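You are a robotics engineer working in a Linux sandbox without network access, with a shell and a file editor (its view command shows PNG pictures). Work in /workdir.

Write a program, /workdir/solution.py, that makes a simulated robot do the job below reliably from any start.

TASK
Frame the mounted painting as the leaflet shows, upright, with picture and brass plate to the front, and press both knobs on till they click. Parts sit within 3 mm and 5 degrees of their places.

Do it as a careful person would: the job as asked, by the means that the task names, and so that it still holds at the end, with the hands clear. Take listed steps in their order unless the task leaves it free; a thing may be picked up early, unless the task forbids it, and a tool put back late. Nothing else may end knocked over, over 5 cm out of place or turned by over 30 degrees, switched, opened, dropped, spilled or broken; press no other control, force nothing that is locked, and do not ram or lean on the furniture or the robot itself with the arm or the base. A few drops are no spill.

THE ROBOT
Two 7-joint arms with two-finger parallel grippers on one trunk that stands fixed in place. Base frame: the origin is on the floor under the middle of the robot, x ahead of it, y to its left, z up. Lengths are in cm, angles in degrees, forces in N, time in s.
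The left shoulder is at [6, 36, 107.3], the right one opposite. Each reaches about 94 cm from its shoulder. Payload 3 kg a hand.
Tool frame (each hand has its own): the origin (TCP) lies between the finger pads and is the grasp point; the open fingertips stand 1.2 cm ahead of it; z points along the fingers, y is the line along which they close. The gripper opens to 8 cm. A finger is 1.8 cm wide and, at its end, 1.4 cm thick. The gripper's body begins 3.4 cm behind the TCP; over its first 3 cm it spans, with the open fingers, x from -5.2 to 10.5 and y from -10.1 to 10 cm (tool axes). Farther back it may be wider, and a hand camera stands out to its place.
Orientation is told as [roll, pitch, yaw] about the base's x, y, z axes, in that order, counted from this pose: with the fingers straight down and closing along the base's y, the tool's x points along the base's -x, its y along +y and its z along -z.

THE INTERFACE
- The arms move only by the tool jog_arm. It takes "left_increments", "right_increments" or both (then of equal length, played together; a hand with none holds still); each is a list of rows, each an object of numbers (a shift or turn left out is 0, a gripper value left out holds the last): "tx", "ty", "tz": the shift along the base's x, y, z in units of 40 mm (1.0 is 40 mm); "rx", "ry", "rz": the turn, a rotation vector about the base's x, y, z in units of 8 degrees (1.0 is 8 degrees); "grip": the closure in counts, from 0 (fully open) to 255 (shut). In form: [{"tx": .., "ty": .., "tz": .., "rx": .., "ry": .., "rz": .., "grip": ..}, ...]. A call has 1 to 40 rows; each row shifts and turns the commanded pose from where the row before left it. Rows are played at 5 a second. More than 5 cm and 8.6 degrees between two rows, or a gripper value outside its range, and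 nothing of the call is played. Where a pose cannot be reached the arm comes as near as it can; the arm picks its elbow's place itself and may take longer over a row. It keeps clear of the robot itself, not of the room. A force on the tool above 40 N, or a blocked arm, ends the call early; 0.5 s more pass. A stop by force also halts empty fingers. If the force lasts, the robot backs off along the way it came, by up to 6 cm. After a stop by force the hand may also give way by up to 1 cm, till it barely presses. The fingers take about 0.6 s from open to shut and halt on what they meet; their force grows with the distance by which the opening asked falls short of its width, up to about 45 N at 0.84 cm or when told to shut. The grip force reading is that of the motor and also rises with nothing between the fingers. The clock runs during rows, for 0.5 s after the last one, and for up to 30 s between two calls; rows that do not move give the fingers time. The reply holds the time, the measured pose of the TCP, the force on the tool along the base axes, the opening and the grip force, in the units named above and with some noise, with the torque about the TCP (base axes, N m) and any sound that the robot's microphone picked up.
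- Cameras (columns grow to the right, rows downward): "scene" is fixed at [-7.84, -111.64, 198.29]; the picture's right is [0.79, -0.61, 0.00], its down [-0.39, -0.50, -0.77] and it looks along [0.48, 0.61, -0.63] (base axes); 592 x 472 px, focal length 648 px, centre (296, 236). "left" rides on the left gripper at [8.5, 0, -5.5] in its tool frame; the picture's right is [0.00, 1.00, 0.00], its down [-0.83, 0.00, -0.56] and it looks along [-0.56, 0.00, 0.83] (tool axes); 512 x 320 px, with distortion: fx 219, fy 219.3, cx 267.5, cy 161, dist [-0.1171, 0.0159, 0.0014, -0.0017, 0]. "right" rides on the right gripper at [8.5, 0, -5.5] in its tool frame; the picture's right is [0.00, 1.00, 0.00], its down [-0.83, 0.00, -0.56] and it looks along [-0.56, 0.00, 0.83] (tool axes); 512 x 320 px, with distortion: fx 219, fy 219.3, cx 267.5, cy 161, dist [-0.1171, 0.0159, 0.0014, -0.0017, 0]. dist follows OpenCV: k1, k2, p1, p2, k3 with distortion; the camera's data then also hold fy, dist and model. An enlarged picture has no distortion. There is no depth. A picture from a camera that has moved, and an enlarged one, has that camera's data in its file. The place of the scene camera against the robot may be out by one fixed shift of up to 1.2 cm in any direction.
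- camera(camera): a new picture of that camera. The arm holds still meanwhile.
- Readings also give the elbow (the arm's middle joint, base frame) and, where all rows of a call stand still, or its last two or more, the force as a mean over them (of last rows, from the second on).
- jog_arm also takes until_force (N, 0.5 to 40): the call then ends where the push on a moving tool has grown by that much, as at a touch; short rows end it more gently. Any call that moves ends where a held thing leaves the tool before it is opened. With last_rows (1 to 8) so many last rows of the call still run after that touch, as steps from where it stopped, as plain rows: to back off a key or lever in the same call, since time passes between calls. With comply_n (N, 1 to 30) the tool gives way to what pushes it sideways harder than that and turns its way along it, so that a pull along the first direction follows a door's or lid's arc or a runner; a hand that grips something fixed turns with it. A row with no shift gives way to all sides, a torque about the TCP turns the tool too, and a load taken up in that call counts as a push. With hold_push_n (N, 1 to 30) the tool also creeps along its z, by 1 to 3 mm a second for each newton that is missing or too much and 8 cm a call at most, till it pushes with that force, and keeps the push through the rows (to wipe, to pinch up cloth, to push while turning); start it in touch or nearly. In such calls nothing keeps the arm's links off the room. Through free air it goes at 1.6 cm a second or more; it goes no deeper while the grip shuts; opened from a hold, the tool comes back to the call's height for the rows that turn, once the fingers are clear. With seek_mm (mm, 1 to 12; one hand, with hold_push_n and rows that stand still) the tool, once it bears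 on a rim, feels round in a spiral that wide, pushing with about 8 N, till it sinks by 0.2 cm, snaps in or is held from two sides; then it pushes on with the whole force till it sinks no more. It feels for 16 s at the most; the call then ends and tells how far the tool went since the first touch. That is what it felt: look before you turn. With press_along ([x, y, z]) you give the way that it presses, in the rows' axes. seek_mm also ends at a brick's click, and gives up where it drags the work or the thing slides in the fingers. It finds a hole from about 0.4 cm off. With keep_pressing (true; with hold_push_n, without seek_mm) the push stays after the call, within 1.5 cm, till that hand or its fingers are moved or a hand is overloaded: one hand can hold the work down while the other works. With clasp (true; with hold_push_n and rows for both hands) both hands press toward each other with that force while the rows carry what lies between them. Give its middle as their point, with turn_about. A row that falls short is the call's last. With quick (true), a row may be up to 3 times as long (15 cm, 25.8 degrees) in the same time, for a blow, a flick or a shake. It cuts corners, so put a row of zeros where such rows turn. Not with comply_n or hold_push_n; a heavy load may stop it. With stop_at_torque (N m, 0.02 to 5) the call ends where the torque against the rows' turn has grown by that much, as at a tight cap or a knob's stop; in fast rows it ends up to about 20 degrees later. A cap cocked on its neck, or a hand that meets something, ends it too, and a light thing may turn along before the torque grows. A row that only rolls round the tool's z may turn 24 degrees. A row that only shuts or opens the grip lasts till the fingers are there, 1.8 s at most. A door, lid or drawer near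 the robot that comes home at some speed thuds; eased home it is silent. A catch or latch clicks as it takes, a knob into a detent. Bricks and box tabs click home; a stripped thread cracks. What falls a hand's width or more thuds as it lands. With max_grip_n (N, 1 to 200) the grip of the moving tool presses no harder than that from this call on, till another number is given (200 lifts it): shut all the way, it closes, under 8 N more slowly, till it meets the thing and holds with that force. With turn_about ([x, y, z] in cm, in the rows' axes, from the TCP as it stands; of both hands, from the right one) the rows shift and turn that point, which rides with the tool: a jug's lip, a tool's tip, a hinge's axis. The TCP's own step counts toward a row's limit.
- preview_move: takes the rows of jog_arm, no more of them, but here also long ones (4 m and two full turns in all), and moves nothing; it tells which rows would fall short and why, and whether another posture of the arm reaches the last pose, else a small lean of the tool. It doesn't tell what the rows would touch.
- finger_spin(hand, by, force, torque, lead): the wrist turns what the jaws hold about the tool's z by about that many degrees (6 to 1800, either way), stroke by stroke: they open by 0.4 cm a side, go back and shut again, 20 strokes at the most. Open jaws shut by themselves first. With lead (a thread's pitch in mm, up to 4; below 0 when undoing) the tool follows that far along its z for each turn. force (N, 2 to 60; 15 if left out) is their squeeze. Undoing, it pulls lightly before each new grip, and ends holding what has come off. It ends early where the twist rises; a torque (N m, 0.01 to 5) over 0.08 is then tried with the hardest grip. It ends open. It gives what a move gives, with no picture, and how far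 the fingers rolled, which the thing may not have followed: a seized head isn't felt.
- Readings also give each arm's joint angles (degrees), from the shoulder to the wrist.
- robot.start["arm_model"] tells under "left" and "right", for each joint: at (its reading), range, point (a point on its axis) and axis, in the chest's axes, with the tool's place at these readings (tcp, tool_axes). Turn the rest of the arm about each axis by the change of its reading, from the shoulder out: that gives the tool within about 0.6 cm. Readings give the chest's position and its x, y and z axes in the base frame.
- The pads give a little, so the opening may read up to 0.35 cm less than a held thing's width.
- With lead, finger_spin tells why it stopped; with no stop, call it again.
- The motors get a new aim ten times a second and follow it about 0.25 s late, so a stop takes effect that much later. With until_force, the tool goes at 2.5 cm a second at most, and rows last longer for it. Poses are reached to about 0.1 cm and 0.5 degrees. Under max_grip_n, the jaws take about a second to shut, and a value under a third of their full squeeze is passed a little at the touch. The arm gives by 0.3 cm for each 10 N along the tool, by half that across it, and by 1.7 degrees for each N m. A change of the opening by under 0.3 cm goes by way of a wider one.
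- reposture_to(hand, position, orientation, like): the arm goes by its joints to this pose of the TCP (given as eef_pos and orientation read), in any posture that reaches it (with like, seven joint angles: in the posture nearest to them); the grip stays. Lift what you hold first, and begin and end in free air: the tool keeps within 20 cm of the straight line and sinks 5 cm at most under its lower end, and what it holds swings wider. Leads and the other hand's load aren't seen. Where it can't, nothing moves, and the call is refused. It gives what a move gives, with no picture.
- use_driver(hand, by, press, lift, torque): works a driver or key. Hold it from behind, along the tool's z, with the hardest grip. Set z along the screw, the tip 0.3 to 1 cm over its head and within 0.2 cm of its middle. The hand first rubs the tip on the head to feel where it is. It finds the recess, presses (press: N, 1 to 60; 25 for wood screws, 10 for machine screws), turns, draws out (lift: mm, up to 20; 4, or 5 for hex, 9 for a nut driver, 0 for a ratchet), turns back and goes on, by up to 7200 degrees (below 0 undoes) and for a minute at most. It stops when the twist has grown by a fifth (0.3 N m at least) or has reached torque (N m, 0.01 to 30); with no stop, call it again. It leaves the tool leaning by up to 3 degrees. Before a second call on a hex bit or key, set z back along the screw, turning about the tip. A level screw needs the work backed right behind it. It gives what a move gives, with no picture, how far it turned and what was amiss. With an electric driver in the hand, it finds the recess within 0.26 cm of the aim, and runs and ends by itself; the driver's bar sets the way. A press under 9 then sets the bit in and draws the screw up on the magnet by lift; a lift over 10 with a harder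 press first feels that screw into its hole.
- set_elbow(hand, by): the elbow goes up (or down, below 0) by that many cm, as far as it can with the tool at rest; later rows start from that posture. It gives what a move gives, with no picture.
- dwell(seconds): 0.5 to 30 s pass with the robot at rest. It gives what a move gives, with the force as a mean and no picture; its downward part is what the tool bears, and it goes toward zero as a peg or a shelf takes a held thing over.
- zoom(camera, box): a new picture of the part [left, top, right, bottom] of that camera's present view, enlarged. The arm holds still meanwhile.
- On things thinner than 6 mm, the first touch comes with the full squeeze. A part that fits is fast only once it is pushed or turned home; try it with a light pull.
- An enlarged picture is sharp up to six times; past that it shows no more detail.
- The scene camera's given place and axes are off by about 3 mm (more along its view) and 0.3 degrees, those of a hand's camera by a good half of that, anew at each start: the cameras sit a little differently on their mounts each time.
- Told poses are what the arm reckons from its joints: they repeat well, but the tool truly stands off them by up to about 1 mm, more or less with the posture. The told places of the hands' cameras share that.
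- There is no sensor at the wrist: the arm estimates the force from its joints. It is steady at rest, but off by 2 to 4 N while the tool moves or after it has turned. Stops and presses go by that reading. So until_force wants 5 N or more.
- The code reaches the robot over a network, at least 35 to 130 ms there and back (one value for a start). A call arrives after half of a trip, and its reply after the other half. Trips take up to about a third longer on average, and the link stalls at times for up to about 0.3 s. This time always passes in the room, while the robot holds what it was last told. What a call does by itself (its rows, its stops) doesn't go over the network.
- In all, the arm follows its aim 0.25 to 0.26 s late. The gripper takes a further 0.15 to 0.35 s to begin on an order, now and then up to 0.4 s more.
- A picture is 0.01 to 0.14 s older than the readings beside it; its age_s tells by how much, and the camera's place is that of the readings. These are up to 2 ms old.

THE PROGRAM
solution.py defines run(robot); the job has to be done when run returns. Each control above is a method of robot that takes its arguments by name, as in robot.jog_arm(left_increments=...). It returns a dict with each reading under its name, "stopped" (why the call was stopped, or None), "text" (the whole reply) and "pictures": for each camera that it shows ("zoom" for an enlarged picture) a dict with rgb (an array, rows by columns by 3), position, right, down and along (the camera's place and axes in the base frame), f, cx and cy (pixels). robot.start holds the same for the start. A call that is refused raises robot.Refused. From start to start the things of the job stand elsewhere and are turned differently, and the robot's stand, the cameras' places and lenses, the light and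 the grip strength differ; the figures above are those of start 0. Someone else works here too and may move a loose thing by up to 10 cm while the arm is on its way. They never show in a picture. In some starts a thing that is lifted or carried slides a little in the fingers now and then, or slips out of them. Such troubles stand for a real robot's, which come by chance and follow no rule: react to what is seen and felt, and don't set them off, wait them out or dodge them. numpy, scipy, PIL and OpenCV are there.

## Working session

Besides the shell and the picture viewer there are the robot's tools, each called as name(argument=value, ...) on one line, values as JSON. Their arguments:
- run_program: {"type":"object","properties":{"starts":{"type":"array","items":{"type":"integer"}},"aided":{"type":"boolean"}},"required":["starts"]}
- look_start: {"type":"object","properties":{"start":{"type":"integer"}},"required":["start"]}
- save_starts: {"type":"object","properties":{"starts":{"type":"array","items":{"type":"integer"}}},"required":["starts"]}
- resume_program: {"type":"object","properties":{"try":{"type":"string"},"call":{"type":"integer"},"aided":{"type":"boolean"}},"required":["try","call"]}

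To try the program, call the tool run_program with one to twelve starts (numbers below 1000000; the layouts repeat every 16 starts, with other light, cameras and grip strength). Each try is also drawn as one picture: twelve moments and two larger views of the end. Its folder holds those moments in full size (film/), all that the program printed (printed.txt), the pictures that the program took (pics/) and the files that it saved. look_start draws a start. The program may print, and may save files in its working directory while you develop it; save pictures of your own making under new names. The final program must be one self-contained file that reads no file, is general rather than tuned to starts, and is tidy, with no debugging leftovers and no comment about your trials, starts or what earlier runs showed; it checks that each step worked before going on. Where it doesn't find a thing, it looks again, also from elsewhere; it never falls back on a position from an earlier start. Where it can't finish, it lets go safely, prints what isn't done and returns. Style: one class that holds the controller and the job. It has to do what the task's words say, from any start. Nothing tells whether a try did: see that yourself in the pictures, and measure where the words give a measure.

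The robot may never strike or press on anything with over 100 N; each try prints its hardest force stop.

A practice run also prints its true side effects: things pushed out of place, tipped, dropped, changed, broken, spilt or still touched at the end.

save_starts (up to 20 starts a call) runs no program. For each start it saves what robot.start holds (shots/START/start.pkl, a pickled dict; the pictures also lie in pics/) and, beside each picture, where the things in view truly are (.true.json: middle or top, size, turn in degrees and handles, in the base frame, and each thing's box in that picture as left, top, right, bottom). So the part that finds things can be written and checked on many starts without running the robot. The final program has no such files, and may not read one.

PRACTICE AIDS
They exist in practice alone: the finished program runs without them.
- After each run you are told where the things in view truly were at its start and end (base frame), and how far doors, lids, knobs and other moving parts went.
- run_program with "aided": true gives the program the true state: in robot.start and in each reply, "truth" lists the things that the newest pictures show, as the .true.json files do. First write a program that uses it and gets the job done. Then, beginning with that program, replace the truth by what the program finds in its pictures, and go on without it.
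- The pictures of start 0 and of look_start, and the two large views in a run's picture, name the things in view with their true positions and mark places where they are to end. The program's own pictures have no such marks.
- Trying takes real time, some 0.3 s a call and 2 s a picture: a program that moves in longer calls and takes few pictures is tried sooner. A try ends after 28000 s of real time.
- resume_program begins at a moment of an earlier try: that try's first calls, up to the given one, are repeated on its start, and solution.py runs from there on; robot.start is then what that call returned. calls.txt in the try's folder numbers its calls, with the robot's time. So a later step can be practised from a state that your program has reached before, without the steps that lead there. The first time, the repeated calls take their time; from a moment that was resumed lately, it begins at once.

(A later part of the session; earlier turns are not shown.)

```bash
cd /workdir/dev && sed -n 481,930p ctl.py
```

```text
    def examine(self, part):
        """Looks closely from two sides at a newly found part, to tell on which of its sides it rests."""
        hand, points = "left" if middle_of(part)[1] > -6 else "right", corners_of(boxes_of([part]))
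        self.rest(OTHER[hand])
        views = []
        for side in (1, -1):
            self.look_at(hand, points, (-0.4, 0.6 * side, 1), 19 if part.kind == "knob" else 26, 16, [part])
            views.append(self.photo(hand, points, 3.0))
        if part.kind != "knob":
            length = part.pose[:3, 2] if part.kind == "post" else np.cross(part.pose[:3, 1], Z)
            spot, trials = placed(*middle_of(part)[:2], self.table_high[2], np.degrees(np.arctan2(length[1], length[0]))), []
            for rest, _ in resting_poses(part.kind):
                part.pose = spot @ rest
                trials.append((self.match(part, views), part.pose))
            part.pose = max(trials, key=lambda trial: trial[0])[1]
        self.refind(part, views)
        part.examined = True

    def still_there(self, part, hand):
        """Whether a hand's camera, from where it is, shows a part's edges where they should be."""
        group, before = self.group_of(part), part.pose
        share, count = self.measure([self.photo(hand, corners_of(boxes_of(group)), 1.5)], [self.body(part)])[0][0]
        move_group(group, before @ inverse(part.pose))
        return share > 0.45 or count < 15

    def calibrate(self):
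        """Finds how the hands' cameras really sit, from pictures of the plinth from several sides."""
        views, points = [], corners_of(boxes_of([self.plinth]))
        for hand in HANDS:
            self.rest(OTHER[hand])
            for toward, reach in (((-0.7, 0, 1), 22), ((0.1, 0.8 * SIDE[hand], 1), 26), ((0.25, 0, 1), 34)):
                self.look_at(hand, points, toward, reach, 12, [self.plinth])
                views.append(self.photo(hand, points))
        slack = np.array([0.5, 0.5, 0.2, 0.03, 0.03, 2])
        changes = self.measure(views, [([self.plinth], self.plinth.pose, slack)], (0.3, 0.25, 0.003),
                               reaches=(16, 12, 9, 6, 4, 3, 2.5, 2.5))[1]
        if min(self.agreement([self.plinth], [view]) for view in views) < 0.5:
            raise RuntimeError("the pictures of the plinth don't agree")
        for hand, change in changes.items():
            self.camera_error[hand] = self.camera_error[hand] @ small_motion(change)
            self.focal_scale[hand] *= 1 + change[6]
        self.calibrated = True

    def best_fit(self, part, views, motions, frame, slack, count=8):
        """Fits a part from where it is and from the likeliest of the motions, and keeps the best fit."""
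        start, trials = part.pose, []
        for motion in [np.eye(4)] + likely_motions(views, [part], self.but([part]), motions, 0.15, count):
            part.pose = motion @ start
            share, points = self.measure(views, [([part], frame, slack)])[0][0]
            trials.append((share * min(1, points / 15) + (0 if trials else 0.08), part.pose))
        quality, part.pose = max(trials, key=lambda trial: trial[0])
        return quality

    def inspect_load(self, part, views):
        """Measures how a held part sits between the fingers, in which it may have slid and turned."""
        tool = self.tool(part.holder)
        part.pose = tool @ inverse(pinched(part.kind, inverse(part.in_hand)))
        motions = plane_motions(tool @ turn(X, 90), 2.1, 0.3, 24, 1.0)
        quality = self.best_fit(part, views, motions, tool, BETWEEN_PADS)
        if quality > 0.45:
            part.in_hand = squared(inverse(tool) @ part.pose)
        part.pose = tool @ part.in_hand
        return quality > 0.45

    def ribbing(self, post, hand):
        """How strongly the side of a post that faces a hand's camera is striped like its grooves."""
        side = np.sign(apply(inverse(post.pose), (self.tool(hand) @ CAMERA)[:3, 3])[1])
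        face = apply(post.pose, GROOVED_FACE * [1, side, 1])
        view = self.photo(hand, face.reshape(-1, 3))
        pixels = project(view, face)
        covered = hidden(view.pose[:3, 3], face.reshape(-1, 3), view.robot, 0.3).reshape(face.shape[:2])
        shown = (in_picture(view, pixels) & ~covered).all(0)
        if shown.sum() < 5:
            raise RuntimeError("the post's side can't be seen")
        across = GROOVED_FACE[:, 0, 0]
        profile = np.log(sample(view.rgb.sum(-1).astype(np.float32) + 20, pixels)[:, shown]).mean(1)
        profile = (profile - np.polyval(np.polyfit(across, profile, 2), across)) * np.hanning(len(across))
        return side, 4 * abs((profile * np.exp(2j * np.pi * across / 0.66)).mean())

    def find_grooves(self, post, hand):
        side, strength = self.ribbing(post, hand)
        if (strength > 0.08) != (side > 0):
            post.pose, post.in_hand = post.pose @ turn(Z, 180), post.in_hand @ turn(Z, 180)

    # ------------------------------------------------------------ taking and giving

    def close_on(self, hand, part, grasp):
        """Shuts the fingers on a part and tells whether they hold something of its width."""
        self.set_opening(hand, 0)
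        width = grasp_width(part.kind, grasp)
        return max(0.3 * width, width - 0.45) < self.opening(hand) < width + 0.25

    def take_hold(self, hand, part):
        part.holder, part.width = hand, self.opening(hand)
        part.in_hand = inverse(pinched(part.kind, inverse(part.pose) @ self.tool(hand)))
        part.pose = self.tool(hand) @ part.in_hand

    def pick_route(self, hand, part, grasp, twist, tilt):
        """The tool's poses up to where the fingers shut, and those that follow.

        Fingers that come twisted or tilted against a part square it as they shut. A sheet beyond
        the reach of an upright hand is hooked by its top edge and leaned over, block and all.
        """
        square = part.pose @ grasp
        if not part.block:
            spin = turn(Z, twist) @ turn(np.cross(square[:3, 1], Z), tilt)
            tool = shift(0, 0, 0.02 * abs(tilt)) @ about(square[:3, 3], spin) @ square
            return [tool @ shift(0, 0, -6.5), tool @ shift(0, 0, -3.2), tool], [shift(0, 0, 5) @ tool]
        near = np.sign(part.pose[:3, 0] @ (self.chain[hand].points[0] - part.pose[:3, 3]))
        coming = []
        for share in (0, 0.5, 1):
            pose = part.pose @ about((3 * near, 0, -SLOT_FLOOR), turn(Y, near * share * 0.55 * tilt))
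            skew = (1 - share) * tilt
            coming.append(pose @ about(SHEET_HEIGHT * Z, turn(Y, near * skew))
                          @ shift(0.03 * near * skew) @ grasp)
        way = sliding_way(pose, self.bound[part.kind]) if part.kind in self.bound else [pose]
        going = [pose @ grasp for pose in way + [way[-1] @ shift(0, 0, 4.5)]]
        return [coming[0] @ shift(0, 0, -back) for back in (6.4, 3.2)] + coming, going

    def pick_plan(self, part, choices, extra=(), ignore=()):
        """The best way to take a part, or None. choices: for each hand, its grasps with their penalties."""
        found = []
        for hand, grasps in choices.items():
            obstacles = self.obstacles(hand, list(ignore) + ([part] if part.block else []), other_arm=False) + list(extra)
            alike = {}
            for grasp, penalty in grasps:
                if abs((part.pose @ grasp)[2, 1]) < 0.2 and (part.pose @ grasp)[2, 2] < 0.05:
                    for twist, tilt, spare, risk in approaches(part.kind)[:1 if part.kind in self.bound else None]:
                        opening = round(grasp_width(part.kind, grasp), 1) + spare
                        alike.setdefault(opening, []).append(((grasp, twist, tilt), penalty + risk))
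            for opening, options in alike.items():
                routes = [sum(self.pick_route(hand, part, *option[0]), [])[::-1] for option in options]
                for plan in self.plans(hand, routes, self.hand_boxes(hand, opening), obstacles,
                                       [option[1] for option in options])[:1]:
                    plan.approach, plan.opening = options[plan.index][0], opening
                    found.append(plan)
        return min(found, key=lambda plan: plan.cost, default=None)

    def make_way(self, part, choices, waiting=()):
        """A plan for taking a part; what would be in the arm's way is first moved aside."""
        plan = self.pick_plan(part, choices)
        movable = [other for other in self.loose() if other.kind in MOVABLE and not any(other is p for p in (part, *waiting))]
        free = self.pick_plan(part, choices, ignore=[member for other in movable for member in self.group_of(other)])
        if free and (plan is None or plan.cost > free.cost + 2.5):
            swept = [b for angles in free.angles for b in self.whole_arm(free.hand, angles, free.opening)]
            for other in movable:
                if box_clearance([np.eye(4)], boxes_of(self.group_of(other)), swept)[0] < 1.0:
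                    if other.block:
                        self.slide_aside(other, swept + self.frame_room())
                    else:
                        self.park(other, swept + self.frame_room(), (part, *waiting))
            plan = self.pick_plan(part, choices)
        return plan

    def grip(self, part, plan):
        """Shuts the fingers on a part on the table or in its block; returns the pose that lifts it."""
        if plan is None:
            raise RuntimeError(f"no hand can get at the {part.kind}")
        hand, grasp, block = plan.hand, plan.approach[0], part.block
        self.rest(OTHER[hand])
        self.set_opening(hand, plan.opening)
        self.travel(hand, plan.angles[-1])
        expected = part.pose
        self.refind(part, [self.photo(hand, corners_of(boxes_of(self.group_of(part))), 2.5)])
        if part.kind == "knob":
            part.pose = part.pose @ turn(Z, yaw_of(inverse(part.pose) @ expected))
        if distance(part.pose, expected)[1] > 25:
            part.examined = False
            raise RuntimeError(f"the {part.kind} doesn't lie as it seemed to")
        coming, going = self.pick_route(hand, part, *plan.approach)
        self.glide(hand, coming[0])
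        blocked = self.glide(hand, *coming[1:3], step=0.5, until_force=9)["stopped"] or not self.still_there(part, hand)
        if not blocked and plan.approach[2] and block:
            blocked = self.glide(hand, *coming[3:], step=0.5, until_force=9)["stopped"]
        if blocked or not self.close_on(hand, part, grasp):
            self.set_opening(hand, plan.opening)
            self.glide(hand, *[pose for pose in coming[2::-1] if pose[2, 3] > self.tool(hand)[2, 3] - 1], step=0.8)
            part.examined = False
            raise RuntimeError(f"the fingers missed the {part.kind}")
        before, part.pose = part.pose, coming[-1] @ inverse(grasp)
        self.take_hold(hand, part)
        part.origin = part.pose
        if part.kind in self.bound:
            self.glide(hand, *going[:-1], step=0.8)
            block.pose = self.bound.pop(part.kind) @ inverse(before) @ block.pose
        return going[-1]

    def pick(self, part, plan):
        lifted = self.grip(part, plan)
        part.block = None
        self.glide(plan.hand, lifted, step=0.6)

    def let_go(self, hand, spare=1.6, back=5.0):
        part = self.load(hand)
        if part:
            part.holder = None
        self.set_opening(hand, self.opening(hand) + spare)
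        self.glide(hand, self.tool(hand) @ shift(0, 0, -back))

    def hand_over(self, part, grasps):
        """Passes a held part to the other hand, which takes it with one of the grasps."""
        giver, taker = part.holder, OTHER[part.holder]
        is_post = part.kind == "post"
        for _ in range(3):
            self.meet(part, grasps)
            facing = self.tool(giver)[:3, 1]
            facing = facing * np.sign(facing @ (self.chain[taker].points[0] - middle_of(part)))
            if is_post and abs(part.in_hand[1, 1]) < 0.7:
                facing = self.tool(giver)[:3, 2]
            points = corners_of(boxes_of([part]))
            self.look_at(taker, points, facing + 0.6 * Z + 0.3 * SIDE[taker] * Y, 28, 35, [part])
            if self.inspect_load(part, [self.photo(taker, points, 3.0)]):
                break
        else:
            raise RuntimeError(f"the {part.kind} can't be made out in the {giver} hand")
        if is_post:
            self.find_grooves(part, taker)
        opening = grasp_width(part.kind, grasps[0][0]) + 2.5
        found = self.taking_plans(part, [part.pose], grasps, opening, self.whole_arm(giver))
        if not found:
            self.rest(taker)
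            self.meet(part, grasps)
            found = self.taking_plans(part, [part.pose], grasps, opening, self.whole_arm(giver))
        if not found:
            raise RuntimeError(f"the {taker} hand can't get at the {part.kind}")
        grasp = grasps[found[0].index][0]
        self.set_opening(taker, opening)
        self.travel(taker, found[0].angles[-1])
        self.inspect_load(part, [self.photo(taker, corners_of(boxes_of([part])), 2.0)])
        goal = part.pose @ grasp
        self.glide(taker, goal @ shift(0, 0, -3.0))
        blocked = self.glide(taker, goal, step=0.5, until_force=9)["stopped"]
        if blocked or not self.close_on(taker, part, grasp):
            self.set_opening(taker, opening)
            self.glide(taker, goal @ shift(0, 0, -6))
            raise RuntimeError(f"the {taker} hand missed the {part.kind}")
        self.take_hold(taker, part)
        self.let_go(giver, 2.5)

    def taking_plans(self, part, poses, grasps, opening, extra=(), penalty=0.0):
        taker = OTHER[part.holder]
        routes = [[pose @ grasp @ shift(0, 0, -back) for back in (0, 3, 6.5)] for pose in poses for grasp, _ in grasps]
        penalty = (np.reshape(penalty, (-1, 1)) + [grasp[1] for grasp in grasps]).ravel()
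        obstacles = self.obstacles(taker, [part], other_arm=False) + list(extra)
        return self.plans(taker, routes, self.hand_boxes(taker, opening), obstacles, penalty, most=200)

    def meet(self, part, grasps):
        """Holds a part out over the table so that the other hand can take it."""
        giver, taker = part.holder, OTHER[part.holder]
        opening = grasp_width(part.kind, grasps[0][0]) + 2.5
        for count in (400, 1200):
            poses, penalty = [], []
            for _ in range(count):
                x, y, z = self.random.uniform((62, -16, 88), (76, 16, 114))
                lean, pitch, yaw = self.random.uniform((-10, -25, -40), (85, 25, 40))
                poses.append(placed(x, y, z, yaw) @ turn(X, -lean * SIDE[taker]) @ turn(Y, pitch)
                             @ turn(Z, 90 * self.random.integers(4)) @ inverse(SHAPES[part.kind].boxes[0][0]))
                penalty.append((z - 88) / 30 + max(0, 68 - x) / 8)
            tools = np.array(poses) @ inverse(part.in_hand)
            obstacles = self.obstacles(giver, other_arm=False)
            giving = self.plans(giver, np.stack([tools @ shift(0, 0, -5), tools], 1), self.hand_boxes(giver),
                                obstacles, penalty, margin=2.0, most=count // 2)[:60]
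            taking = self.taking_plans(part, [poses[plan.index] for plan in giving], grasps, opening,
                                       penalty=[plan.cost for plan in giving]) if giving else []
            for take in taking:
                give = giving[take.index // len(grasps)]
                arms = self.whole_arm(giver, give.angles[0], 5) + self.whole_arm(giver, give.angles[1])
                if clearance(*arm_boxes(self.chain[taker], take.angles, self.hand_boxes(taker, opening)), arms).min() > 1.2:
                    self.rest(taker)
                    self.travel(giver, give.angles[-1])
                    return
        raise RuntimeError(f"the hands find no way to pass the {part.kind}")

    # ------------------------------------------------------------ making room

    def free_grasps(self, part):
        """For each hand, the grasps with which a part can be moved about the table."""
        if part.pose[2, 2] < 0.9:
            return dict.fromkeys(HANDS, tumbling_grasps(part) if part.kind == "knob" else side_grasps(part.kind))
        return dict.fromkeys(HANDS, seating_grasps(part.kind) + leaning_grasps(part.kind))

    def frame_room(self, place=None):
        """The space that the finished frame takes, with room for the hands that work on it."""
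        return moved(self.plinth.pose if place is None else place, [box((-5, -11, -2), (5, 11, 23))])

    def slide_aside(self, sheet, keep_clear):
        """Slides a sheet with its block out of the given boxes; it is slid back when it is taken."""
        home, group = self.bound.get(sheet.kind, sheet.pose), self.group_of(sheet)
        boxes, others = moved(inverse(sheet.pose), boxes_of(group)), boxes_of(self.but(group))
        moves = sorted(itertools.product(range(-90, 91, 10), range(-24, 25, 2)), key=lambda m: abs(m[0]) / 6 + abs(m[1]))
        for swing, length in moves:
            end = sheet.pose @ turn(Z, swing) @ shift(length)
            foot = corners_of(moved(end, boxes[1:]))[:, :2]
            if ((foot > self.table_low[:2] + 1) & (foot < self.table_high[:2] - 1)).all() \
                    and box_clearance([end], boxes, keep_clear)[0] > 2.0 \
                    and box_clearance(sliding_way(sheet.pose, end), boxes, others).min() > 0.8:
                self.bound[sheet.kind] = end
                try:
                    plan = self.pick_plan(sheet, self.free_grasps(sheet))
                    if plan:
                        self.grip(sheet, plan)
                        self.let_go(plan.hand, 2.5)
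                        return
                finally:
                    self.bound[sheet.kind] = home
        raise RuntimeError(f"there is no room for the {sheet.kind}")

    def free_places(self, part, attitude, keep_clear):
        """Poses outside the given boxes at which a part can be left, and a penalty for each."""
        if part.kind in GROOVE_X:
            slots = [block.pose @ placed(0, 0, SLOT_FLOOR, yaw) for block in self.loose() if block.kind == "block"
                     for yaw in (0, 180)]
            return np.reshape(slots, (-1, 4, 4)), np.zeros(len(slots))
        boxes = SHAPES[part.kind].boxes
        centre = (attitude @ boxes[0][0])[:3, 3]
        lying = shift(-centre[0], -centre[1], self.table_high[2] - corners_of(moved(attitude, boxes))[:, 2].min()) @ attitude
        spots = np.array(list(itertools.product(range(58, 86, 2), range(-72, 40, 2), (0, 20, -20, 45, -45, 90, -90))))
        poses = np.array([placed(x, y, 0, yaw) for x, y, yaw in spots]) @ lying
        corners = corners_of(boxes) @ poses[:, :3, :3].transpose(0, 2, 1) + poses[:, None, :3, 3]
        brink = np.minimum(corners[..., :2] - self.table_low[:2], self.table_high[:2] - corners[..., :2]).min((1, 2))
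        room = box_clearance(poses, boxes, boxes_of(self.but([part])) + keep_clear)
        penalty = np.linalg.norm(spots[:, :2] - centre[:2], axis=1) / 25 + np.abs(spots[:, 2]) / 120
        penalty += np.maximum(4 - room, 0) / 2 + np.maximum((9 if part.kind == "knob" else 3) - brink, 0) / 3
        good = (brink > 2) & (room > 1)
        return poses[good], penalty[good]

    def parking_plan(self, part, hand, grasp, keep_clear):
        """How a hand that holds a part with the grasp can put it down, or None. A fallen knob is turned up."""
        attitude = part.origin if part.holder else part.pose
        if part.kind == "knob" and attitude[2, 2] < 0.7:
            attitude = about(attitude[:3, 3], turn(unit(np.cross(-(attitude @ grasp)[:3, 2], Z)), TUMBLE)) @ attitude
        poses, penalty = self.free_places(part, attitude, keep_clear)
        found = self.plans(hand, np.stack([poses @ grasp, shift(0, 0, 5) @ poses @ grasp], 1),
                           self.hand_boxes(hand, grasp_width(part.kind, grasp) + 1.6, loaded=False),
                           self.obstacles(hand, [part], other_arm=False) + keep_clear, penalty)
        return found[0] if found else None

    def carrying_plans(self, part, keep_clear):
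        """The plans for taking a part after which it can be put down outside the given boxes, the best first."""
        options = []
        for hand, grasps in self.free_grasps(part).items():
            plan = self.pick_plan(part, {hand: grasps})
            parking = plan and self.parking_plan(part, hand, plan.approach[0], keep_clear)
            if parking:
                options.append((plan.cost + parking.cost, hand, plan))
        return [option[2] for option in sorted(options)]

    def park(self, part, keep_clear, waiting=()):
        """Moves a part to a free patch of the table outside the given boxes."""
        if part.holder is None:
            found = self.carrying_plans(part, keep_clear)
            if not found:
                self.make_way(part, self.free_grasps(part), waiting)
                found = self.carrying_plans(part, keep_clear)
            self.pick(part, found[0] if found else None)
        hand, grasp = part.holder, inverse(part.in_hand)
        plan = self.parking_plan(part, hand, grasp, keep_clear) or self.parking_plan(part, hand, grasp, [])
        if plan is None:
            raise RuntimeError(f"there is no room for the {part.kind}")
        self.rest(OTHER[hand])
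        self.travel(hand, plan.angles[-1])
        self.glide(hand, shift(0, 0, 2.5) @ plan.route[0])
        self.nudge(hand, -2.6 * Z, step=0.3, until_force=6)
        self.let_go(hand, back=6.5)
        part.pose = plan.route[0] @ inverse(grasp)
        if part.kind not in GROOVE_X:
            self.refind(part, [self.photo(hand, corners_of(boxes_of([part])), 3.5)], 2.5)

    def workplace(self):
        """Where the plinth is to stand: in reach of both hands and clear of the sheets."""
        height = self.plinth.pose[2, 3]
        places = [placed(x, y, height) for x in (62, 63, 64, 65) for y in range(-16, 2)]
        stands = boxes_of(self.all_of("block", "leaflet", *GROOVE_X))
        room = [box_clearance([between(self.plinth.pose, place, s) for s in np.linspace(0.3, 1, 8)],
                              SHAPES["plinth"].boxes, stands).min() for place in places]
        cost = [abs(p[0, 3] - 64) * 0.3 + abs(p[1, 3] + 6) * 0.3 + 2 * max(0, 2 - r) for p, r in zip(places, room)]
        return places[int(np.argmin(cost))]

    def place_plinth(self):
        """Clears the way, and slides the plinth under two fingertips to where both hands reach it."""
        plinth, place = self.plinth, self.workplace()
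        way = [b for s in np.linspace(0, 1, 9) for b in moved(between(plinth.pose, place, s), SHAPES["plinth"].boxes)]
        frame = self.frame_room(place)
        for part in self.all_of("rail") + self.all_of("post") + self.all_of("knob"):
            grasps = self.free_grasps(part) if part.kind == "post" else dict.fromkeys(HANDS, seating_grasps(part.kind))
            if (box_clearance([part.pose], SHAPES[part.kind].boxes, way)[0] < 0.8
                    or not self.pick_plan(part, grasps, way[-1:] if part.kind == "post" else frame, self.all_of(*GROOVE_X))):
                self.park(part, way + frame)
        tips = [shift(x) @ turn(Z, yaw) for x in (0, -1.5) for yaw in (0, 180)]
        for _ in range(3):
            if distance(plinth.pose, place)[0] > 1.8 or distance(plinth.pose, place)[1] > 5:
                self.drag(plinth, place, [(tip, abs(tip[0, 3]) / 3) for tip in tips], 8)
        plinth.home = True

    def drag(self, part, place, tips, opening):
        """Slides a flat part to a place under two fingertips. tips: frames on its top for them, with penalties."""
        presses, penalty = [], []
        for (tip, cost), lean in itertools.product(tips, (0, 12, -12, 24, -24, 36, -36)):
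            press = tip @ turn(Y, lean) @ DOWN
            lowest = corners_of(moved(inverse(tip) @ press, finger_boxes(opening)))[:, 2].min()
            presses.append(tip @ shift(0, 0, -lowest) @ inverse(tip) @ press)
            penalty.append(cost + abs(lean) / 50)
        way = [between(part.pose, place, share) for share in np.linspace(0, 1, 5)]
        routes = [[shift(0, 0, 6) @ place @ press] + [pose @ press for pose in way[::-1]]
                  + [shift(0, 0, 7) @ part.pose @ press] for press in presses]
        found = [plan for hand in HANDS for plan in self.plans(
            hand, routes, self.hand_boxes(hand, opening), self.obstacles(hand, [part], other_arm=False), penalty, 0.1)]
        if not found:
            raise RuntimeError(f"no hand can slide the {part.kind}")
        plan = min(found, key=lambda plan: plan.cost)
        hand, press = plan.hand, presses[plan.index]
        self.rest(OTHER[hand])
        self.set_opening(hand, opening)
        self.travel(hand, plan.angles[-1])
        self.refind(part, [self.photo(hand)])
        self.glide(hand, shift(0, 0, 7) @ part.pose @ press)
        blocked = self.glide(hand, shift(0, 0, 1) @ part.pose @ press, step=0.5, until_force=9)["stopped"]
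        if blocked or not self.still_there(part, hand) \
                or not self.nudge(hand, -1.8 * Z, step=0.25, until_force=6)["stopped"]:
            self.nudge(hand, 6 * Z)
            raise RuntimeError(f"the fingers missed the {part.kind}")
        self.nudge(hand, (0, 0, 0), hold=4, hold_push_n=12, press_along=[0, 0, -1])
        start, touch = part.pose, inverse(part.pose) @ self.tool(hand)
        self.glide(hand, *[between(start, place, share) @ touch for share in (0.25, 0.5, 0.75, 1)], step=0.7,
                   hold_push_n=12, press_along=[0, 0, -1])
        motion = self.tool(hand) @ inverse(start @ touch)
        part.pose = shift(*(motion @ start)[:2, 3], start[2, 3]) @ turn(Z, yaw_of(motion)) @ shift(-start[:3, 3]) @ start
        self.nudge(hand, 7 * Z)
        self.refind(part, [self.photo(hand)], 2.5)

    # ------------------------------------------------------------ putting together

    def seats(self, part):
        """The places still open for a part, as poses in the plinth's axes."""
        if part.kind in GROOVE_X:
            return [shift(GROOVE_X[part.kind], 0, 0)]
        if part.kind == "rail":
            return [placed(0, 0, POST_HEIGHT, yaw) for yaw in (0, 180)]
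        taken = [other.seat[1, 3] for other in self.all_of(part.kind) if other.seat is not None]
        sides = [y for y in (SOCKET_Y, -SOCKET_Y) if y not in taken]
        if part.kind == "post":
            return [placed(0, y, 0, 180 * (y > 0)) for y in sides]
        return [placed(0, y, POST_HEIGHT + RAIL_HEIGHT, yaw) for y in sides for yaw in range(0, 360, 30)]

    @staticmethod
    def stroke(part, grasp):
        """Heights over its seat at which a part begins to go in, and at which the hand lets it go."""
        if part.kind not in GROOVE_X:
            return {"post": TENON, "rail": DOWEL, "knob": DOWEL - RAIL_HEIGHT}[part.kind], 0.0
```

```bash
cd /workdir/dev && sed -n 931,1378p ctl.py
```

```text
        fingertips = corners_of(moved(grasp, finger_boxes(1.5)))[:, 2].min()
        return POST_HEIGHT, max(0.0, SHEET_HEIGHT + 0.35 - fingertips)

    def seating_plans(self, part, hand, grasps):
        """How a hand that holds the part with one of the grasps could put it in its place."""
        options, routes = [], []
        for (grasp, penalty), seat in itertools.product(grasps, self.seats(part)):
            entry, release = self.stroke(part, grasp)
            tool = seat @ grasp
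            if abs(tool[int(part.kind == "knob"), 1]) > 0.8 and tool[2, 2] < -0.85 and release < 4.5:
                options.append((grasp, seat, penalty))
                heights = (release, (release + entry) / 2, entry + 3)
                routes.append([self.plinth.pose @ shift(0, 0, height) @ tool for height in heights])
        carried = self.hand_boxes(hand, grasp_width(part.kind, grasps[0][0]) + 1.2, loaded=False)
        found = self.plans(hand, routes, carried, self.obstacles(hand, [part], other_arm=False),
                           [option[2] for option in options], margin=0.05)
        for plan in found:
            plan.grasp, plan.seat, _ = options[plan.index]
        return found

    def fetch(self, part):
        """Gets a part into a hand that can seat it, and returns that hand's plan."""
        kind = part.kind
        proper = {hand: [(plan.grasp, plan.cost) for plan in self.seating_plans(part, hand, seating_grasps(kind))]
                  for hand in HANDS}
        for _ in range(4):
            if part.holder is None:
                passing = leaving_room(kind, side_grasps(kind), seating_grasps(kind)) if part.pose[2, 2] < 0.7 else []
                plan = self.make_way(part, {
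                    hand: proper[hand] + leaving_room(kind, passing, proper[OTHER[hand]])
                    + [(grasp, penalty + 5) for grasp, penalty in passing] for hand in HANDS})
                if plan:
                    self.pick(part, plan)
                else:
                    self.park(part, self.frame_room() + (boxes_of([part]) if part.pose[2, 2] > 0.7 else []))
        for _ in range(4 if part.holder else 0):
            held = [(inverse(part.in_hand), 0.0)]
            found = self.seating_plans(part, part.holder, held)
            if found:
                return found[0]
            grasps = leaving_room(kind, proper[OTHER[part.holder]], held)
            if not grasps:
                grasps = leaving_room(kind, side_grasps(kind), held)
                grasps = leaving_room(kind, grasps, proper[part.holder]) or grasps
            self.hand_over(part, grasps or side_grasps(kind))
        raise RuntimeError(f"no hand can bring the {kind} to its place")

    def sight(self, part, seat, wide=False):
        """Measures a part that hangs over its place together with the frame; returns both cameras' views."""
        hand, entry = part.holder, self.stroke(part, inverse(part.in_hand))[0]
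        width = {"post": 3.5, "knob": 2.5}.get(part.kind, 8.5)
        above = 3 if part.kind in ("rail", "knob") else 16 if wide else 7
        place = self.plinth.pose @ shift(seat[:3, 3] + Z * (entry if part.kind != "post" else 0))
        views = [self.photo(OTHER[hand], apply(place, corners_of([box((-1.6, -width, -4), (1.6, width, above + 2))]))),
                 self.photo(hand, apply(place, corners_of([box((-3, -width, -2), (3, width, 4))])))]
        if not self.inspect_load(part, views):
            raise RuntimeError(f"the {part.kind} can't be made out in the {hand} hand")
        tool, before = self.tool(hand), self.plinth.pose
        matches = self.measure(views, [([part], tool, BETWEEN_PADS), (self.frame, before, STANDING)], ARM_SLACK)[0]
        part.in_hand = squared(inverse(tool) @ part.pose)
        if matches[1][0] < 0.4:
            move_group(self.frame, before @ inverse(self.plinth.pose))
            raise RuntimeError("the frame is not where it was")
        return views

    def wedged(self, views):
        """Whether the pictures show a post pushed aside, as it is by a sheet that has missed its groove."""
        posts = self.all_of("post")
        upright = [post.pose for post in posts]
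        self.measure(views, [([post], post.pose, IN_SOCKET) for post in posts], reaches=(14, 10, 6, 4, 3))
        leans = [apply(inverse(pose) @ post.pose, POST_HEIGHT * Z)[1] for pose, post in zip(upright, posts)]
        for pose, post in zip(upright, posts):
            post.pose = pose
        return min(leans) < -0.33

    def present(self, part):
        """Holds a part over its place in view of the other hand's camera; returns that place."""
        for _ in range(3):
            plan = self.fetch(part)
            hand, helper, width = plan.hand, OTHER[plan.hand], 2 if part.kind in ("post", "knob") else 7
            self.rest(helper)
            self.travel(hand, plan.angles[-1])
            place = self.plinth.pose @ shift(plan.seat[:3, 3] + Z * self.stroke(part, plan.grasp)[0])
            swept = [(middle, half + 1) for angles in plan.angles for middle, half in self.whole_arm(hand, angles, 2)]
            toward, top = place[:3, :3] @ (-1, 0.2 * SIDE[helper], 0.6), 7
            if part.kind == "knob":
                gap = self.tool(hand)[:3, 0]
                toward, top = gap * np.sign(gap @ (-1, 0.5 * SIDE[helper], 0)) + 0.3 * Z, 4
            self.look_at(helper, apply(place, corners_of([box((-1, -width, -2), (1, width, top))])),
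                         toward, 26, 16, [part] + self.frame, swept)
            self.sight(part, plan.seat, wide=True)
            if distance(inverse(part.in_hand), plan.grasp)[1] < 6:
                return plan.seat
        raise RuntimeError(f"the {part.kind} keeps turning in the fingers")

    def height_over(self, part, seat):
        return (inverse(self.plinth.pose @ seat) @ part.pose)[2, 3]

    def over(self, part, seat, height, aside=(0.0, 0.0), tilt=0.0):
        """The tool's pose that holds a part at a height over its entry; a tilt lifts one of a sheet's corners."""
        entry = self.stroke(part, inverse(part.in_hand))[0]
        tilting = about(seat[:3, 3] + np.sign(tilt) * SHEET_WIDTH / 2 * Y, turn(X, -tilt))
        return self.plinth.pose @ shift(*aside, entry + height) @ tilting @ seat @ inverse(part.in_hand)

    def depth(self, part, seat):
        """How far the highest corner of a part's foot has gone in."""
        middle, half = SHAPES[part.kind].boxes[0]
        foot = apply(inverse(self.plinth.pose @ seat) @ part.pose, rectangle(*half[:2], 0, 0))
        return self.stroke(part, inverse(part.in_hand))[0] - foot[:, 2].max()

    def close_in(self, part, seat):
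        """Brings a part just over its entry and measures it there."""
        hand = part.holder
        for _ in range(3):
            if self.depth(part, seat) < -1.5:
                self.glide(hand, self.over(part, seat, -self.depth(part, seat)), step=1.0)
            if self.glide(hand, self.over(part, seat, 0.7), step=0.5, hold=1, until_force=8)["stopped"]:
                self.nudge(hand, 2 * Z)
                self.sight(part, seat, wide=True)
                continue
            self.sight(part, seat)
            if abs(self.depth(part, seat) + 0.7) < 0.4:
                return
            self.nudge(hand, Z)
        raise RuntimeError(f"the {part.kind} can't be brought over its place")

    def try_entry(self, part, seat, aside):
        """Lowers a part a little way into its place, and tells whether it went in.

        A sheet goes in with one corner, slides to the floor of that groove, and is then set straight.
        """
        hand, is_sheet = part.holder, part.kind in GROOVE_X
        side = SIDE[hand] * is_sheet
        tip = np.array([0, side * SHEET_WIDTH / 2, -TENON * (part.kind == "post")])
        self.settle(hand, self.over(part, seat, 0.6, aside - (0, 0.25 * side), 3.5 * side), apply(part.in_hand, tip))
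        lowest = self.depth(part, seat) + SHEET_WIDTH * np.sin(np.radians(3.5)) * is_sheet
        stopped = self.nudge(hand, (lowest - (0.5 if is_sheet else 0.65)) * Z, step=0.1, until_force=6)["stopped"]
        if is_sheet and not stopped:
            way = ((-0.5, 0.17, 3.5), (-0.5, 0.17, 0), (-0.9, 0.1, 0))
            stopped = self.glide(hand, *[self.over(part, seat, height, (aside[0], y * side), tilt * side)
                                         for height, y, tilt in way], step=0.2, until_force=8)["stopped"]
        if part.kind not in ("post", "knob") and self.depth(part, seat) > 0.3 and self.wedged(self.sight(part, seat)):
            return False
        return self.depth(part, seat) > (0.45 if stopped else 0.3)

    def start_in(self, part, seat):
        """Feels for the entry in a widening spiral, looking again in between."""
        compact = part.kind in ("post", "knob")
        for k in range(16 if compact else 8):
            if k % 4 == 0 or not compact:
                self.close_in(part, seat)
            if self.try_entry(part, seat, 0.045 * np.sqrt(k) * np.array([np.cos(2.4 * k), np.sin(2.4 * k)])):
                return
            self.nudge(part.holder, (0.8 if compact else 2.0) * Z)
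        raise RuntimeError(f"the {part.kind} won't go in")

    def push_home(self, part, seat):
        """Lowers a sheet as far as the fingers can go with it; presses any other part into its place."""
        hand, force = part.holder, PUSH.get(part.kind)
        if force:
            self.nudge(hand, -(self.height_over(part, seat) + 0.5 + 0.03 * force) * Z, step=0.15, until_force=force)
            return
        for _ in range(4):
            entry, release = self.stroke(part, inverse(part.in_hand))
            way = [self.over(part, seat, height) for height in (-self.depth(part, seat), release - entry)]
            self.glide(hand, *way, step=0.5, until_force=9)
            if self.wedged([self.photo(OTHER[hand], corners_of(boxes_of(self.all_of("post"))))]):
                break
            if self.height_over(part, seat) < release + 1.0:
                return
            self.nudge(hand, 0.3 * Z)
            self.sight(part, seat, wide=True)
            if self.depth(part, seat) < 0.1:
                break
        raise RuntimeError(f"the {part.kind} jams in its grooves")

    def install(self, part):
        """Fetches a part, lines it up over its place, lowers it home and checks that it sits there."""
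        seat = self.present(part)
        hand, self.clicked = part.holder, False
        try:
            self.start_in(part, seat)
            self.push_home(part, seat)
        except RuntimeError:
            if part.holder:
                self.nudge(hand, max(self.depth(part, seat) + 3, 0) * Z, step=0.8)
            if part.holder or self.depth(part, seat) < 0.3:
                raise
        self.let_go(hand, 1.2)
        part.seat, self.parts = seat, self.but([part]) + [part]
        self.confirm(part, hand)

    def confirm(self, part, hand):
        """Makes sure that a part is in its seat, pressing it down if it isn't home yet."""
        quality, height = self.check_seat(part, HANDS)
        if quality < 0.6:
            self.rest(hand)
            self.look_at(OTHER[hand], corners_of(boxes_of([part])), (-0.7, 0.5 * SIDE[OTHER[hand]], 1), 26, 20, self.frame)
            quality, height = self.check_seat(part, [OTHER[hand]])
        if quality < 0.6:
            self.parts = self.but([part])
            raise RuntimeError(f"the {part.kind} is not in its place")
        part.pose = self.plinth.pose @ shift(0, 0, height) @ part.seat
        part.home = height < 0.25 and (self.clicked or part.kind != "knob")
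        if not part.home:
            self.press(part)

    def check_seat(self, part, hands):
        """How well the cameras, from where they are, show a part over its seat, and how high it stands there."""
        part.pose = self.plinth.pose @ part.seat
        views = [self.photo(hand, corners_of(boxes_of([part])), 3.0) for hand in hands]
        self.measure(views, [([other for other in self.frame if other is not part], self.plinth.pose, STANDING)], ARM_SLACK)
        part.pose = self.plinth.pose @ part.seat
        lifts = np.array([shift(0, 0, z) for z in np.arange(0, self.stroke(part, np.eye(4))[0], 0.1)])
        return self.best_fit(part, views, lifts, part.pose, SEATED, 3), self.height_over(part, part.seat)

    def press(self, part):
        """Presses with shut fingers on the top of a part that stands in its seat but isn't home."""
        top = corners_of(SHAPES[part.kind].boxes)[:, 2].max()
        presses = [self.plinth.pose @ shift(part.seat[:3, 3]) @ top_grasp(top + 1.2, yaw) for yaw in range(0, 360, 90)]
        height = max(self.height_over(part, part.seat), 4.5 * (part.kind in GROOVE_X))
        routes = [[shift(0, 0, z) @ press for z in (0.3, height + 3)] for press in presses]
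        found = [plan for hand in HANDS for plan in self.plans(
            hand, routes, self.hand_boxes(hand, 0), self.obstacles(hand, [part], other_arm=False), margin=0.05)]
        if not found:
            raise RuntimeError(f"no hand can press on the {part.kind}")
        plan = min(found, key=lambda plan: plan.cost)
        hand, force = plan.hand, PUSH.get(part.kind, 10) + 4
        self.rest(OTHER[hand])
        self.set_opening(hand, 0)
        self.travel(hand, plan.angles[-1])
        self.clicked = False
        self.nudge(hand, -(height + 3.5 + 0.03 * force) * Z, step=0.2, until_force=force)
        self.nudge(hand, Z)
        self.nudge(hand, -1.6 * Z, step=0.15, until_force=6)
        height = self.tool(hand)[2, 3] - presses[plan.index][2, 3]
        self.nudge(hand, 4 * Z)
        part.pose, part.home = self.plinth.pose @ shift(0, 0, max(height, 0)) @ part.seat, height < 0.3
        if not part.home:
            raise RuntimeError(f"the {part.kind} won't go home")

    def undone(self):
        """The parts that are not home yet, in the leaflet's order."""
        return [kind for kind in ORDER for _ in range(KIT.get(kind, 1) - sum(part.home for part in self.all_of(kind)))]

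    def work(self):
        self.survey()
        if not self.all_of("plinth"):
            raise RuntimeError("the plinth is nowhere to be seen")
        if not self.calibrated:
            self.calibrate()
        for part in self.held():
            if part.kind != self.undone()[0] or not self.plinth.home:
                self.park(part, self.frame_room())
        for part in self.loose():
            if part.kind in PUSH and not part.examined and not self.held():
                self.examine(part)
        if len(self.frame) == 1 and not self.held():
            self.place_plinth()
        while self.undone():
            kind = self.undone()[0]
            waiting = [part for part in self.all_of(kind) if not part.home]
            if not waiting:
                raise RuntimeError(f"the {kind} is nowhere to be seen")
            part = max(waiting, key=lambda part: (part.seat is not None, part.holder is not None, part.pose[1, 3]))
            (self.install if part.seat is None else self.press)(part)

    def run(self):
        for _ in range(SETBACKS):
            try:
                self.work()
                break
            except RuntimeError as trouble:
                self.report(trouble)
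        for hand in HANDS:
            self.rest(hand)

    def report(self, trouble):
        print(f"Looking again: {trouble}.")

    def mask(self, view, what="table"):
        """1 where the picture shows the bare table top (or brass, or brown board), 0 elsewhere."""
        green, yellow = np.moveaxis(view.tint - self.table_tint[view.camera], -1, 0)
        if what == "brass":
            return np.float32((yellow > 0.3) & (yellow > -1.3 * green))
        if what == "brown":
            return np.float32(green < -0.36)
        if what == "paint":
            return np.float32((green > 0.1) | (yellow < -0.45) | (yellow > 0.4))
        green = green + 0.4 * np.minimum(yellow, 0) - 0.4 * np.maximum(yellow - 0.25, 0)
        return np.float32(np.clip((green + 0.15) / 0.07, 0, 1) * (view.rgb[..., 0] < 243))

    def shares(self, views, what, pose, points):
        """For each view that faces a part's front (-x), the share of its points that show a colour."""
        points, found = apply(pose, points).reshape(-1, 3), []
        for view in views:
            values, shown = look_up(view, self.mask(view, what), points)
            if shown.mean() > 0.5 and unit(points.mean(0) - view.pose[:3, 3]) @ pose[:3, 0] > 0.25:
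                found.append(float(values[shown].mean()))
        return found

    def colour_share(self, views, what, points):
        """The share of the points that show a colour, in the views that have them in the picture."""
        looks = [look_up(view, self.mask(view, what), points) for view in views]
        return float(np.median([values[shown].mean() for values, shown in looks if shown.mean() > 0.5] or [0]))

    def map_table(self, views):
        """Finds the table's colour and edges; returns a plan of it and how covered its cells are."""
        middle = lattice(shift(75, -12, self.table_high[2]), (18, 50, 0), 1.0).reshape(-1, 3)
        for hand in {view.camera for view in views} - set(self.table_tint):
            tints = [look_up(view, view.tint, middle) for view in views if view.camera == hand]
            self.table_tint[hand] = np.median(np.concatenate([tint[shown] for tint, shown in tints]), 0)
        plan = lattice(shift(82, -15, self.table_high[2] + 0.9), (34, 68, 0), CELL)[:, :, 0]
        looks = [look_up(view, self.mask(view), plan) for view in views]
        count = sum(shown.astype(int) for _, shown in looks)
        bare = np.minimum(sum(values * shown for values, shown in looks) / np.clip(count / 3, 1, 1.5), 1)
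        xs, ys = plan[bare.mean(1) > 0.3, 0, 0], plan[0, bare.mean(0) > 0.3, 1]
        if not self.parts:
            self.table_low[:2], self.table_high[1] = (xs[0] - 1.3, ys[0] - 1.3), ys[-1] + 1.3
        on_table = ((plan[..., :2] > self.table_low[:2] + 1.3) & (plan[..., :2] < self.table_high[:2] - 1.3)).all(-1)
        covered = (1 - bare) * on_table * (count > 0)
        return plan, np.float32(covered)

    def locate(self, part, views, plan, covered):
        """Finds a part among the covered cells that nothing known accounts for; tells whether it did."""
        group = self.group_of(part)
        known, cells = boxes_of([other for other in self.but(group) if other.kind != "pane"]), covered > 0.1
        witnesses = sum(look_up(view, view.tint, plan[cells])[1] & ~hidden(view.pose[:3, 3], plan[cells], known, 0.3)
                        for view in views)
        covered = covered.copy()
        covered[cells] *= witnesses >= 2
        yaws = {"knob": [0], "leaflet": range(-45, 46, 2)}.get(part.kind, range(-90, 90, 3))
        results = []
        for _ in range(6 if part.kind == "knob" else 1):
            trials = [(*footprint(plan, covered, size, yaws), rest) for rest, size in resting_poses(part.kind)]
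            trials = trials[:1] if part.kind == "knob" else trials
            best, spot, _ = max(trials, key=lambda trial: trial[0])
            covered *= np.linalg.norm(plan[..., :2] - spot[:2, 3], axis=-1) > 2.5
            for score, spot, rest in trials:
                if score > max(-0.7, best - 0.15):
                    move_group(group, shift(0, 0, self.table_high[2]) @ spot @ rest @ inverse(part.pose))
                    quality = self.match_knob(part, views, 1.0) if part.kind == "knob" else self.match(part, views, 1.0, 3)
                    results.append((quality, part.pose))
        if results:
            move_group(group, max(results, key=lambda result: result[0])[1] @ inverse(part.pose))
        return bool(results)

    def name_sheet(self, pose, views):
        """How unlike each of the four sheets the one at this pose looks."""
        def both_sides(what, points):
            return self.shares(views, what, pose, points) + self.shares(views, what, pose @ turn(Z, 180), points) or [0.5]

        clear, edge = (min(0.7 * np.percentile(both_sides("table", points), [50, 100]).sum(), 1) for points in (WINDOW, BORDER))
        brown = np.median(both_sides("brown", WINDOW))
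        return {"board": clear + edge + 1 - brown, "painting": clear + edge + brown,
                "mount": 1 - clear + edge, "pane": 2 - clear - edge}

    def stock_blocks(self, views):
        """Tells from the pictures which of the missing sheets stands in which block."""
        trials = []
        for block in [part for part in self.loose() if part.kind == "block"]:
            if any(not self.all_of(kind) for kind in GROOVE_X):
                sheet = new_part("pane", block.pose @ shift(0, 0, SLOT_FLOOR))
                sheet.block = block
                self.match(sheet, views, 0.75, 4.5)
                if self.measure(views, [([sheet], sheet.pose, IN_SLOT)])[0][0][0] > 0.5:
                    trials += [(cost, kind, sheet) for kind, cost in self.name_sheet(sheet.pose, views).items()]
        for cost, kind, sheet in sorted(trials, key=lambda trial: trial[0]):
            if cost < 1.0 and not self.all_of(kind) and not any(part is sheet for part in self.parts):
                sheet.kind = kind
                self.parts.append(sheet)
                if kind == "painting" and max(self.shares(views, "paint", sheet.pose, WINDOW), default=1) < 0.03:
                    sheet.pose = sheet.pose @ turn(Z, 180)

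    def read_table(self, views):
        """Checks the known parts against the pictures, and looks for those that are missing."""
        plan, covered = self.map_table(views)
        for part in self.loose():
            before, group = part.pose, self.group_of(part)
            quality = self.match(part, views, 0.5, 0)
            if part.kind == "plinth" and quality < 0.45:
                if not self.locate(part, views, plan, covered) or self.match(part, views, 0, 0) < quality + 0.15:
                    move_group(group, before @ inverse(part.pose))
            elif self.held():
                move_group(group, before @ inverse(part.pose))
            elif quality < 0.3:
                self.parts = self.but(group)
        if self.held():
            return
        for kind, count in KIT.items():
            if kind == "knob":
                self.measure(views, [self.body(part) for part in self.loose()], (0.2, 0.2, 0.002))
            for _ in range(count - len(self.all_of(kind))):
                part = new_part(kind, np.eye(4))
                self.parts.append(part)
                if not self.locate(part, views, plan, covered):
                    self.parts.pop()
                elif kind == "plinth" and max(self.shares(views, "brass", part.pose, PLATE), default=0) < 0.2:
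                    part.pose = part.pose @ turn(Z, 180)
            if kind == "block":
                self.stock_blocks(views)
        for part in self.loose():
            if self.match(part, views, 0, 0) < 0.55 and not (part.kind == "plinth" and self.calibrated):
                self.parts = self.but(self.group_of(part))

    def loose(self):
        """One part of each group that stands on the table by itself."""
        return [part for part in self.parts if part.holder is None and part.seat is None
                and not any(other.block is part for other in self.parts)]

    def survey(self):
        """Looks over the whole table from several sides, and again from elsewhere if something is missing."""
        for spread in (0, 6, 9):
            self.read_table(self.survey_views(spread))
            if self.held() or len(self.parts) == sum(KIT.values()) + len(GROOVE_X):
                break

    def survey_views(self, spread=0):
        views, free = [], [hand for hand in HANDS if self.load(hand) is None]
        for hand in free if self.parts else ():
            self.rest(hand)
        self.unknown = [box((53, -90, 70), (130, 50, 99)), box((95, -90, 70), (130, 50, 110))]
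        try:
            for hand in free:
                for eye, middle in SURVEY[hand]:
                    patch = corners_of([box((54, middle - 30, 75), (100, middle + 30, 75.1))])
                    toward = eye - patch.mean(0) + self.random.uniform(-spread, spread, 3) * [1, 2, 0]
                    self.look_at(hand, patch, toward, np.linalg.norm(toward), 6)
                    views.append(self.photo(hand, patch, 3))
                self.rest(hand)
        finally:
            self.unknown = []
        return views


ORDER = ("post", "board", "painting", "mount", "pane", "rail", "knob")
SETBACKS = 12
KIT = {"leaflet": 1, "plinth": 1, "block": 4, "rail": 1, "post": 2, "knob": 2}
WINDOW = lattice(shift(0, 0, 10), (0, 3, 4.5), 0.3)
BORDER = np.concatenate([lattice(shift(0, y, 11), (0, 0, 5), 0.3) for y in (-5.6, 5.6)])
GROOVED_FACE = lattice(shift(0, 1.1, 13), (1.25, 0, 4), 0.05)[:, 0, ::5]
PLATE = lattice(shift(-4, 0, -1.2), (0, 2, 0.3), 0.25)
SURVEY = {"left": [((72, 0, 122), -2), ((66, 30, 120), 8), ((48, 14, 116), 4)],
          "right": [((52, -22, 118), -24), ((74, -26, 122), -28), ((64, -62, 118), -42)]}


def run(robot):
    Framer(robot).run()
```

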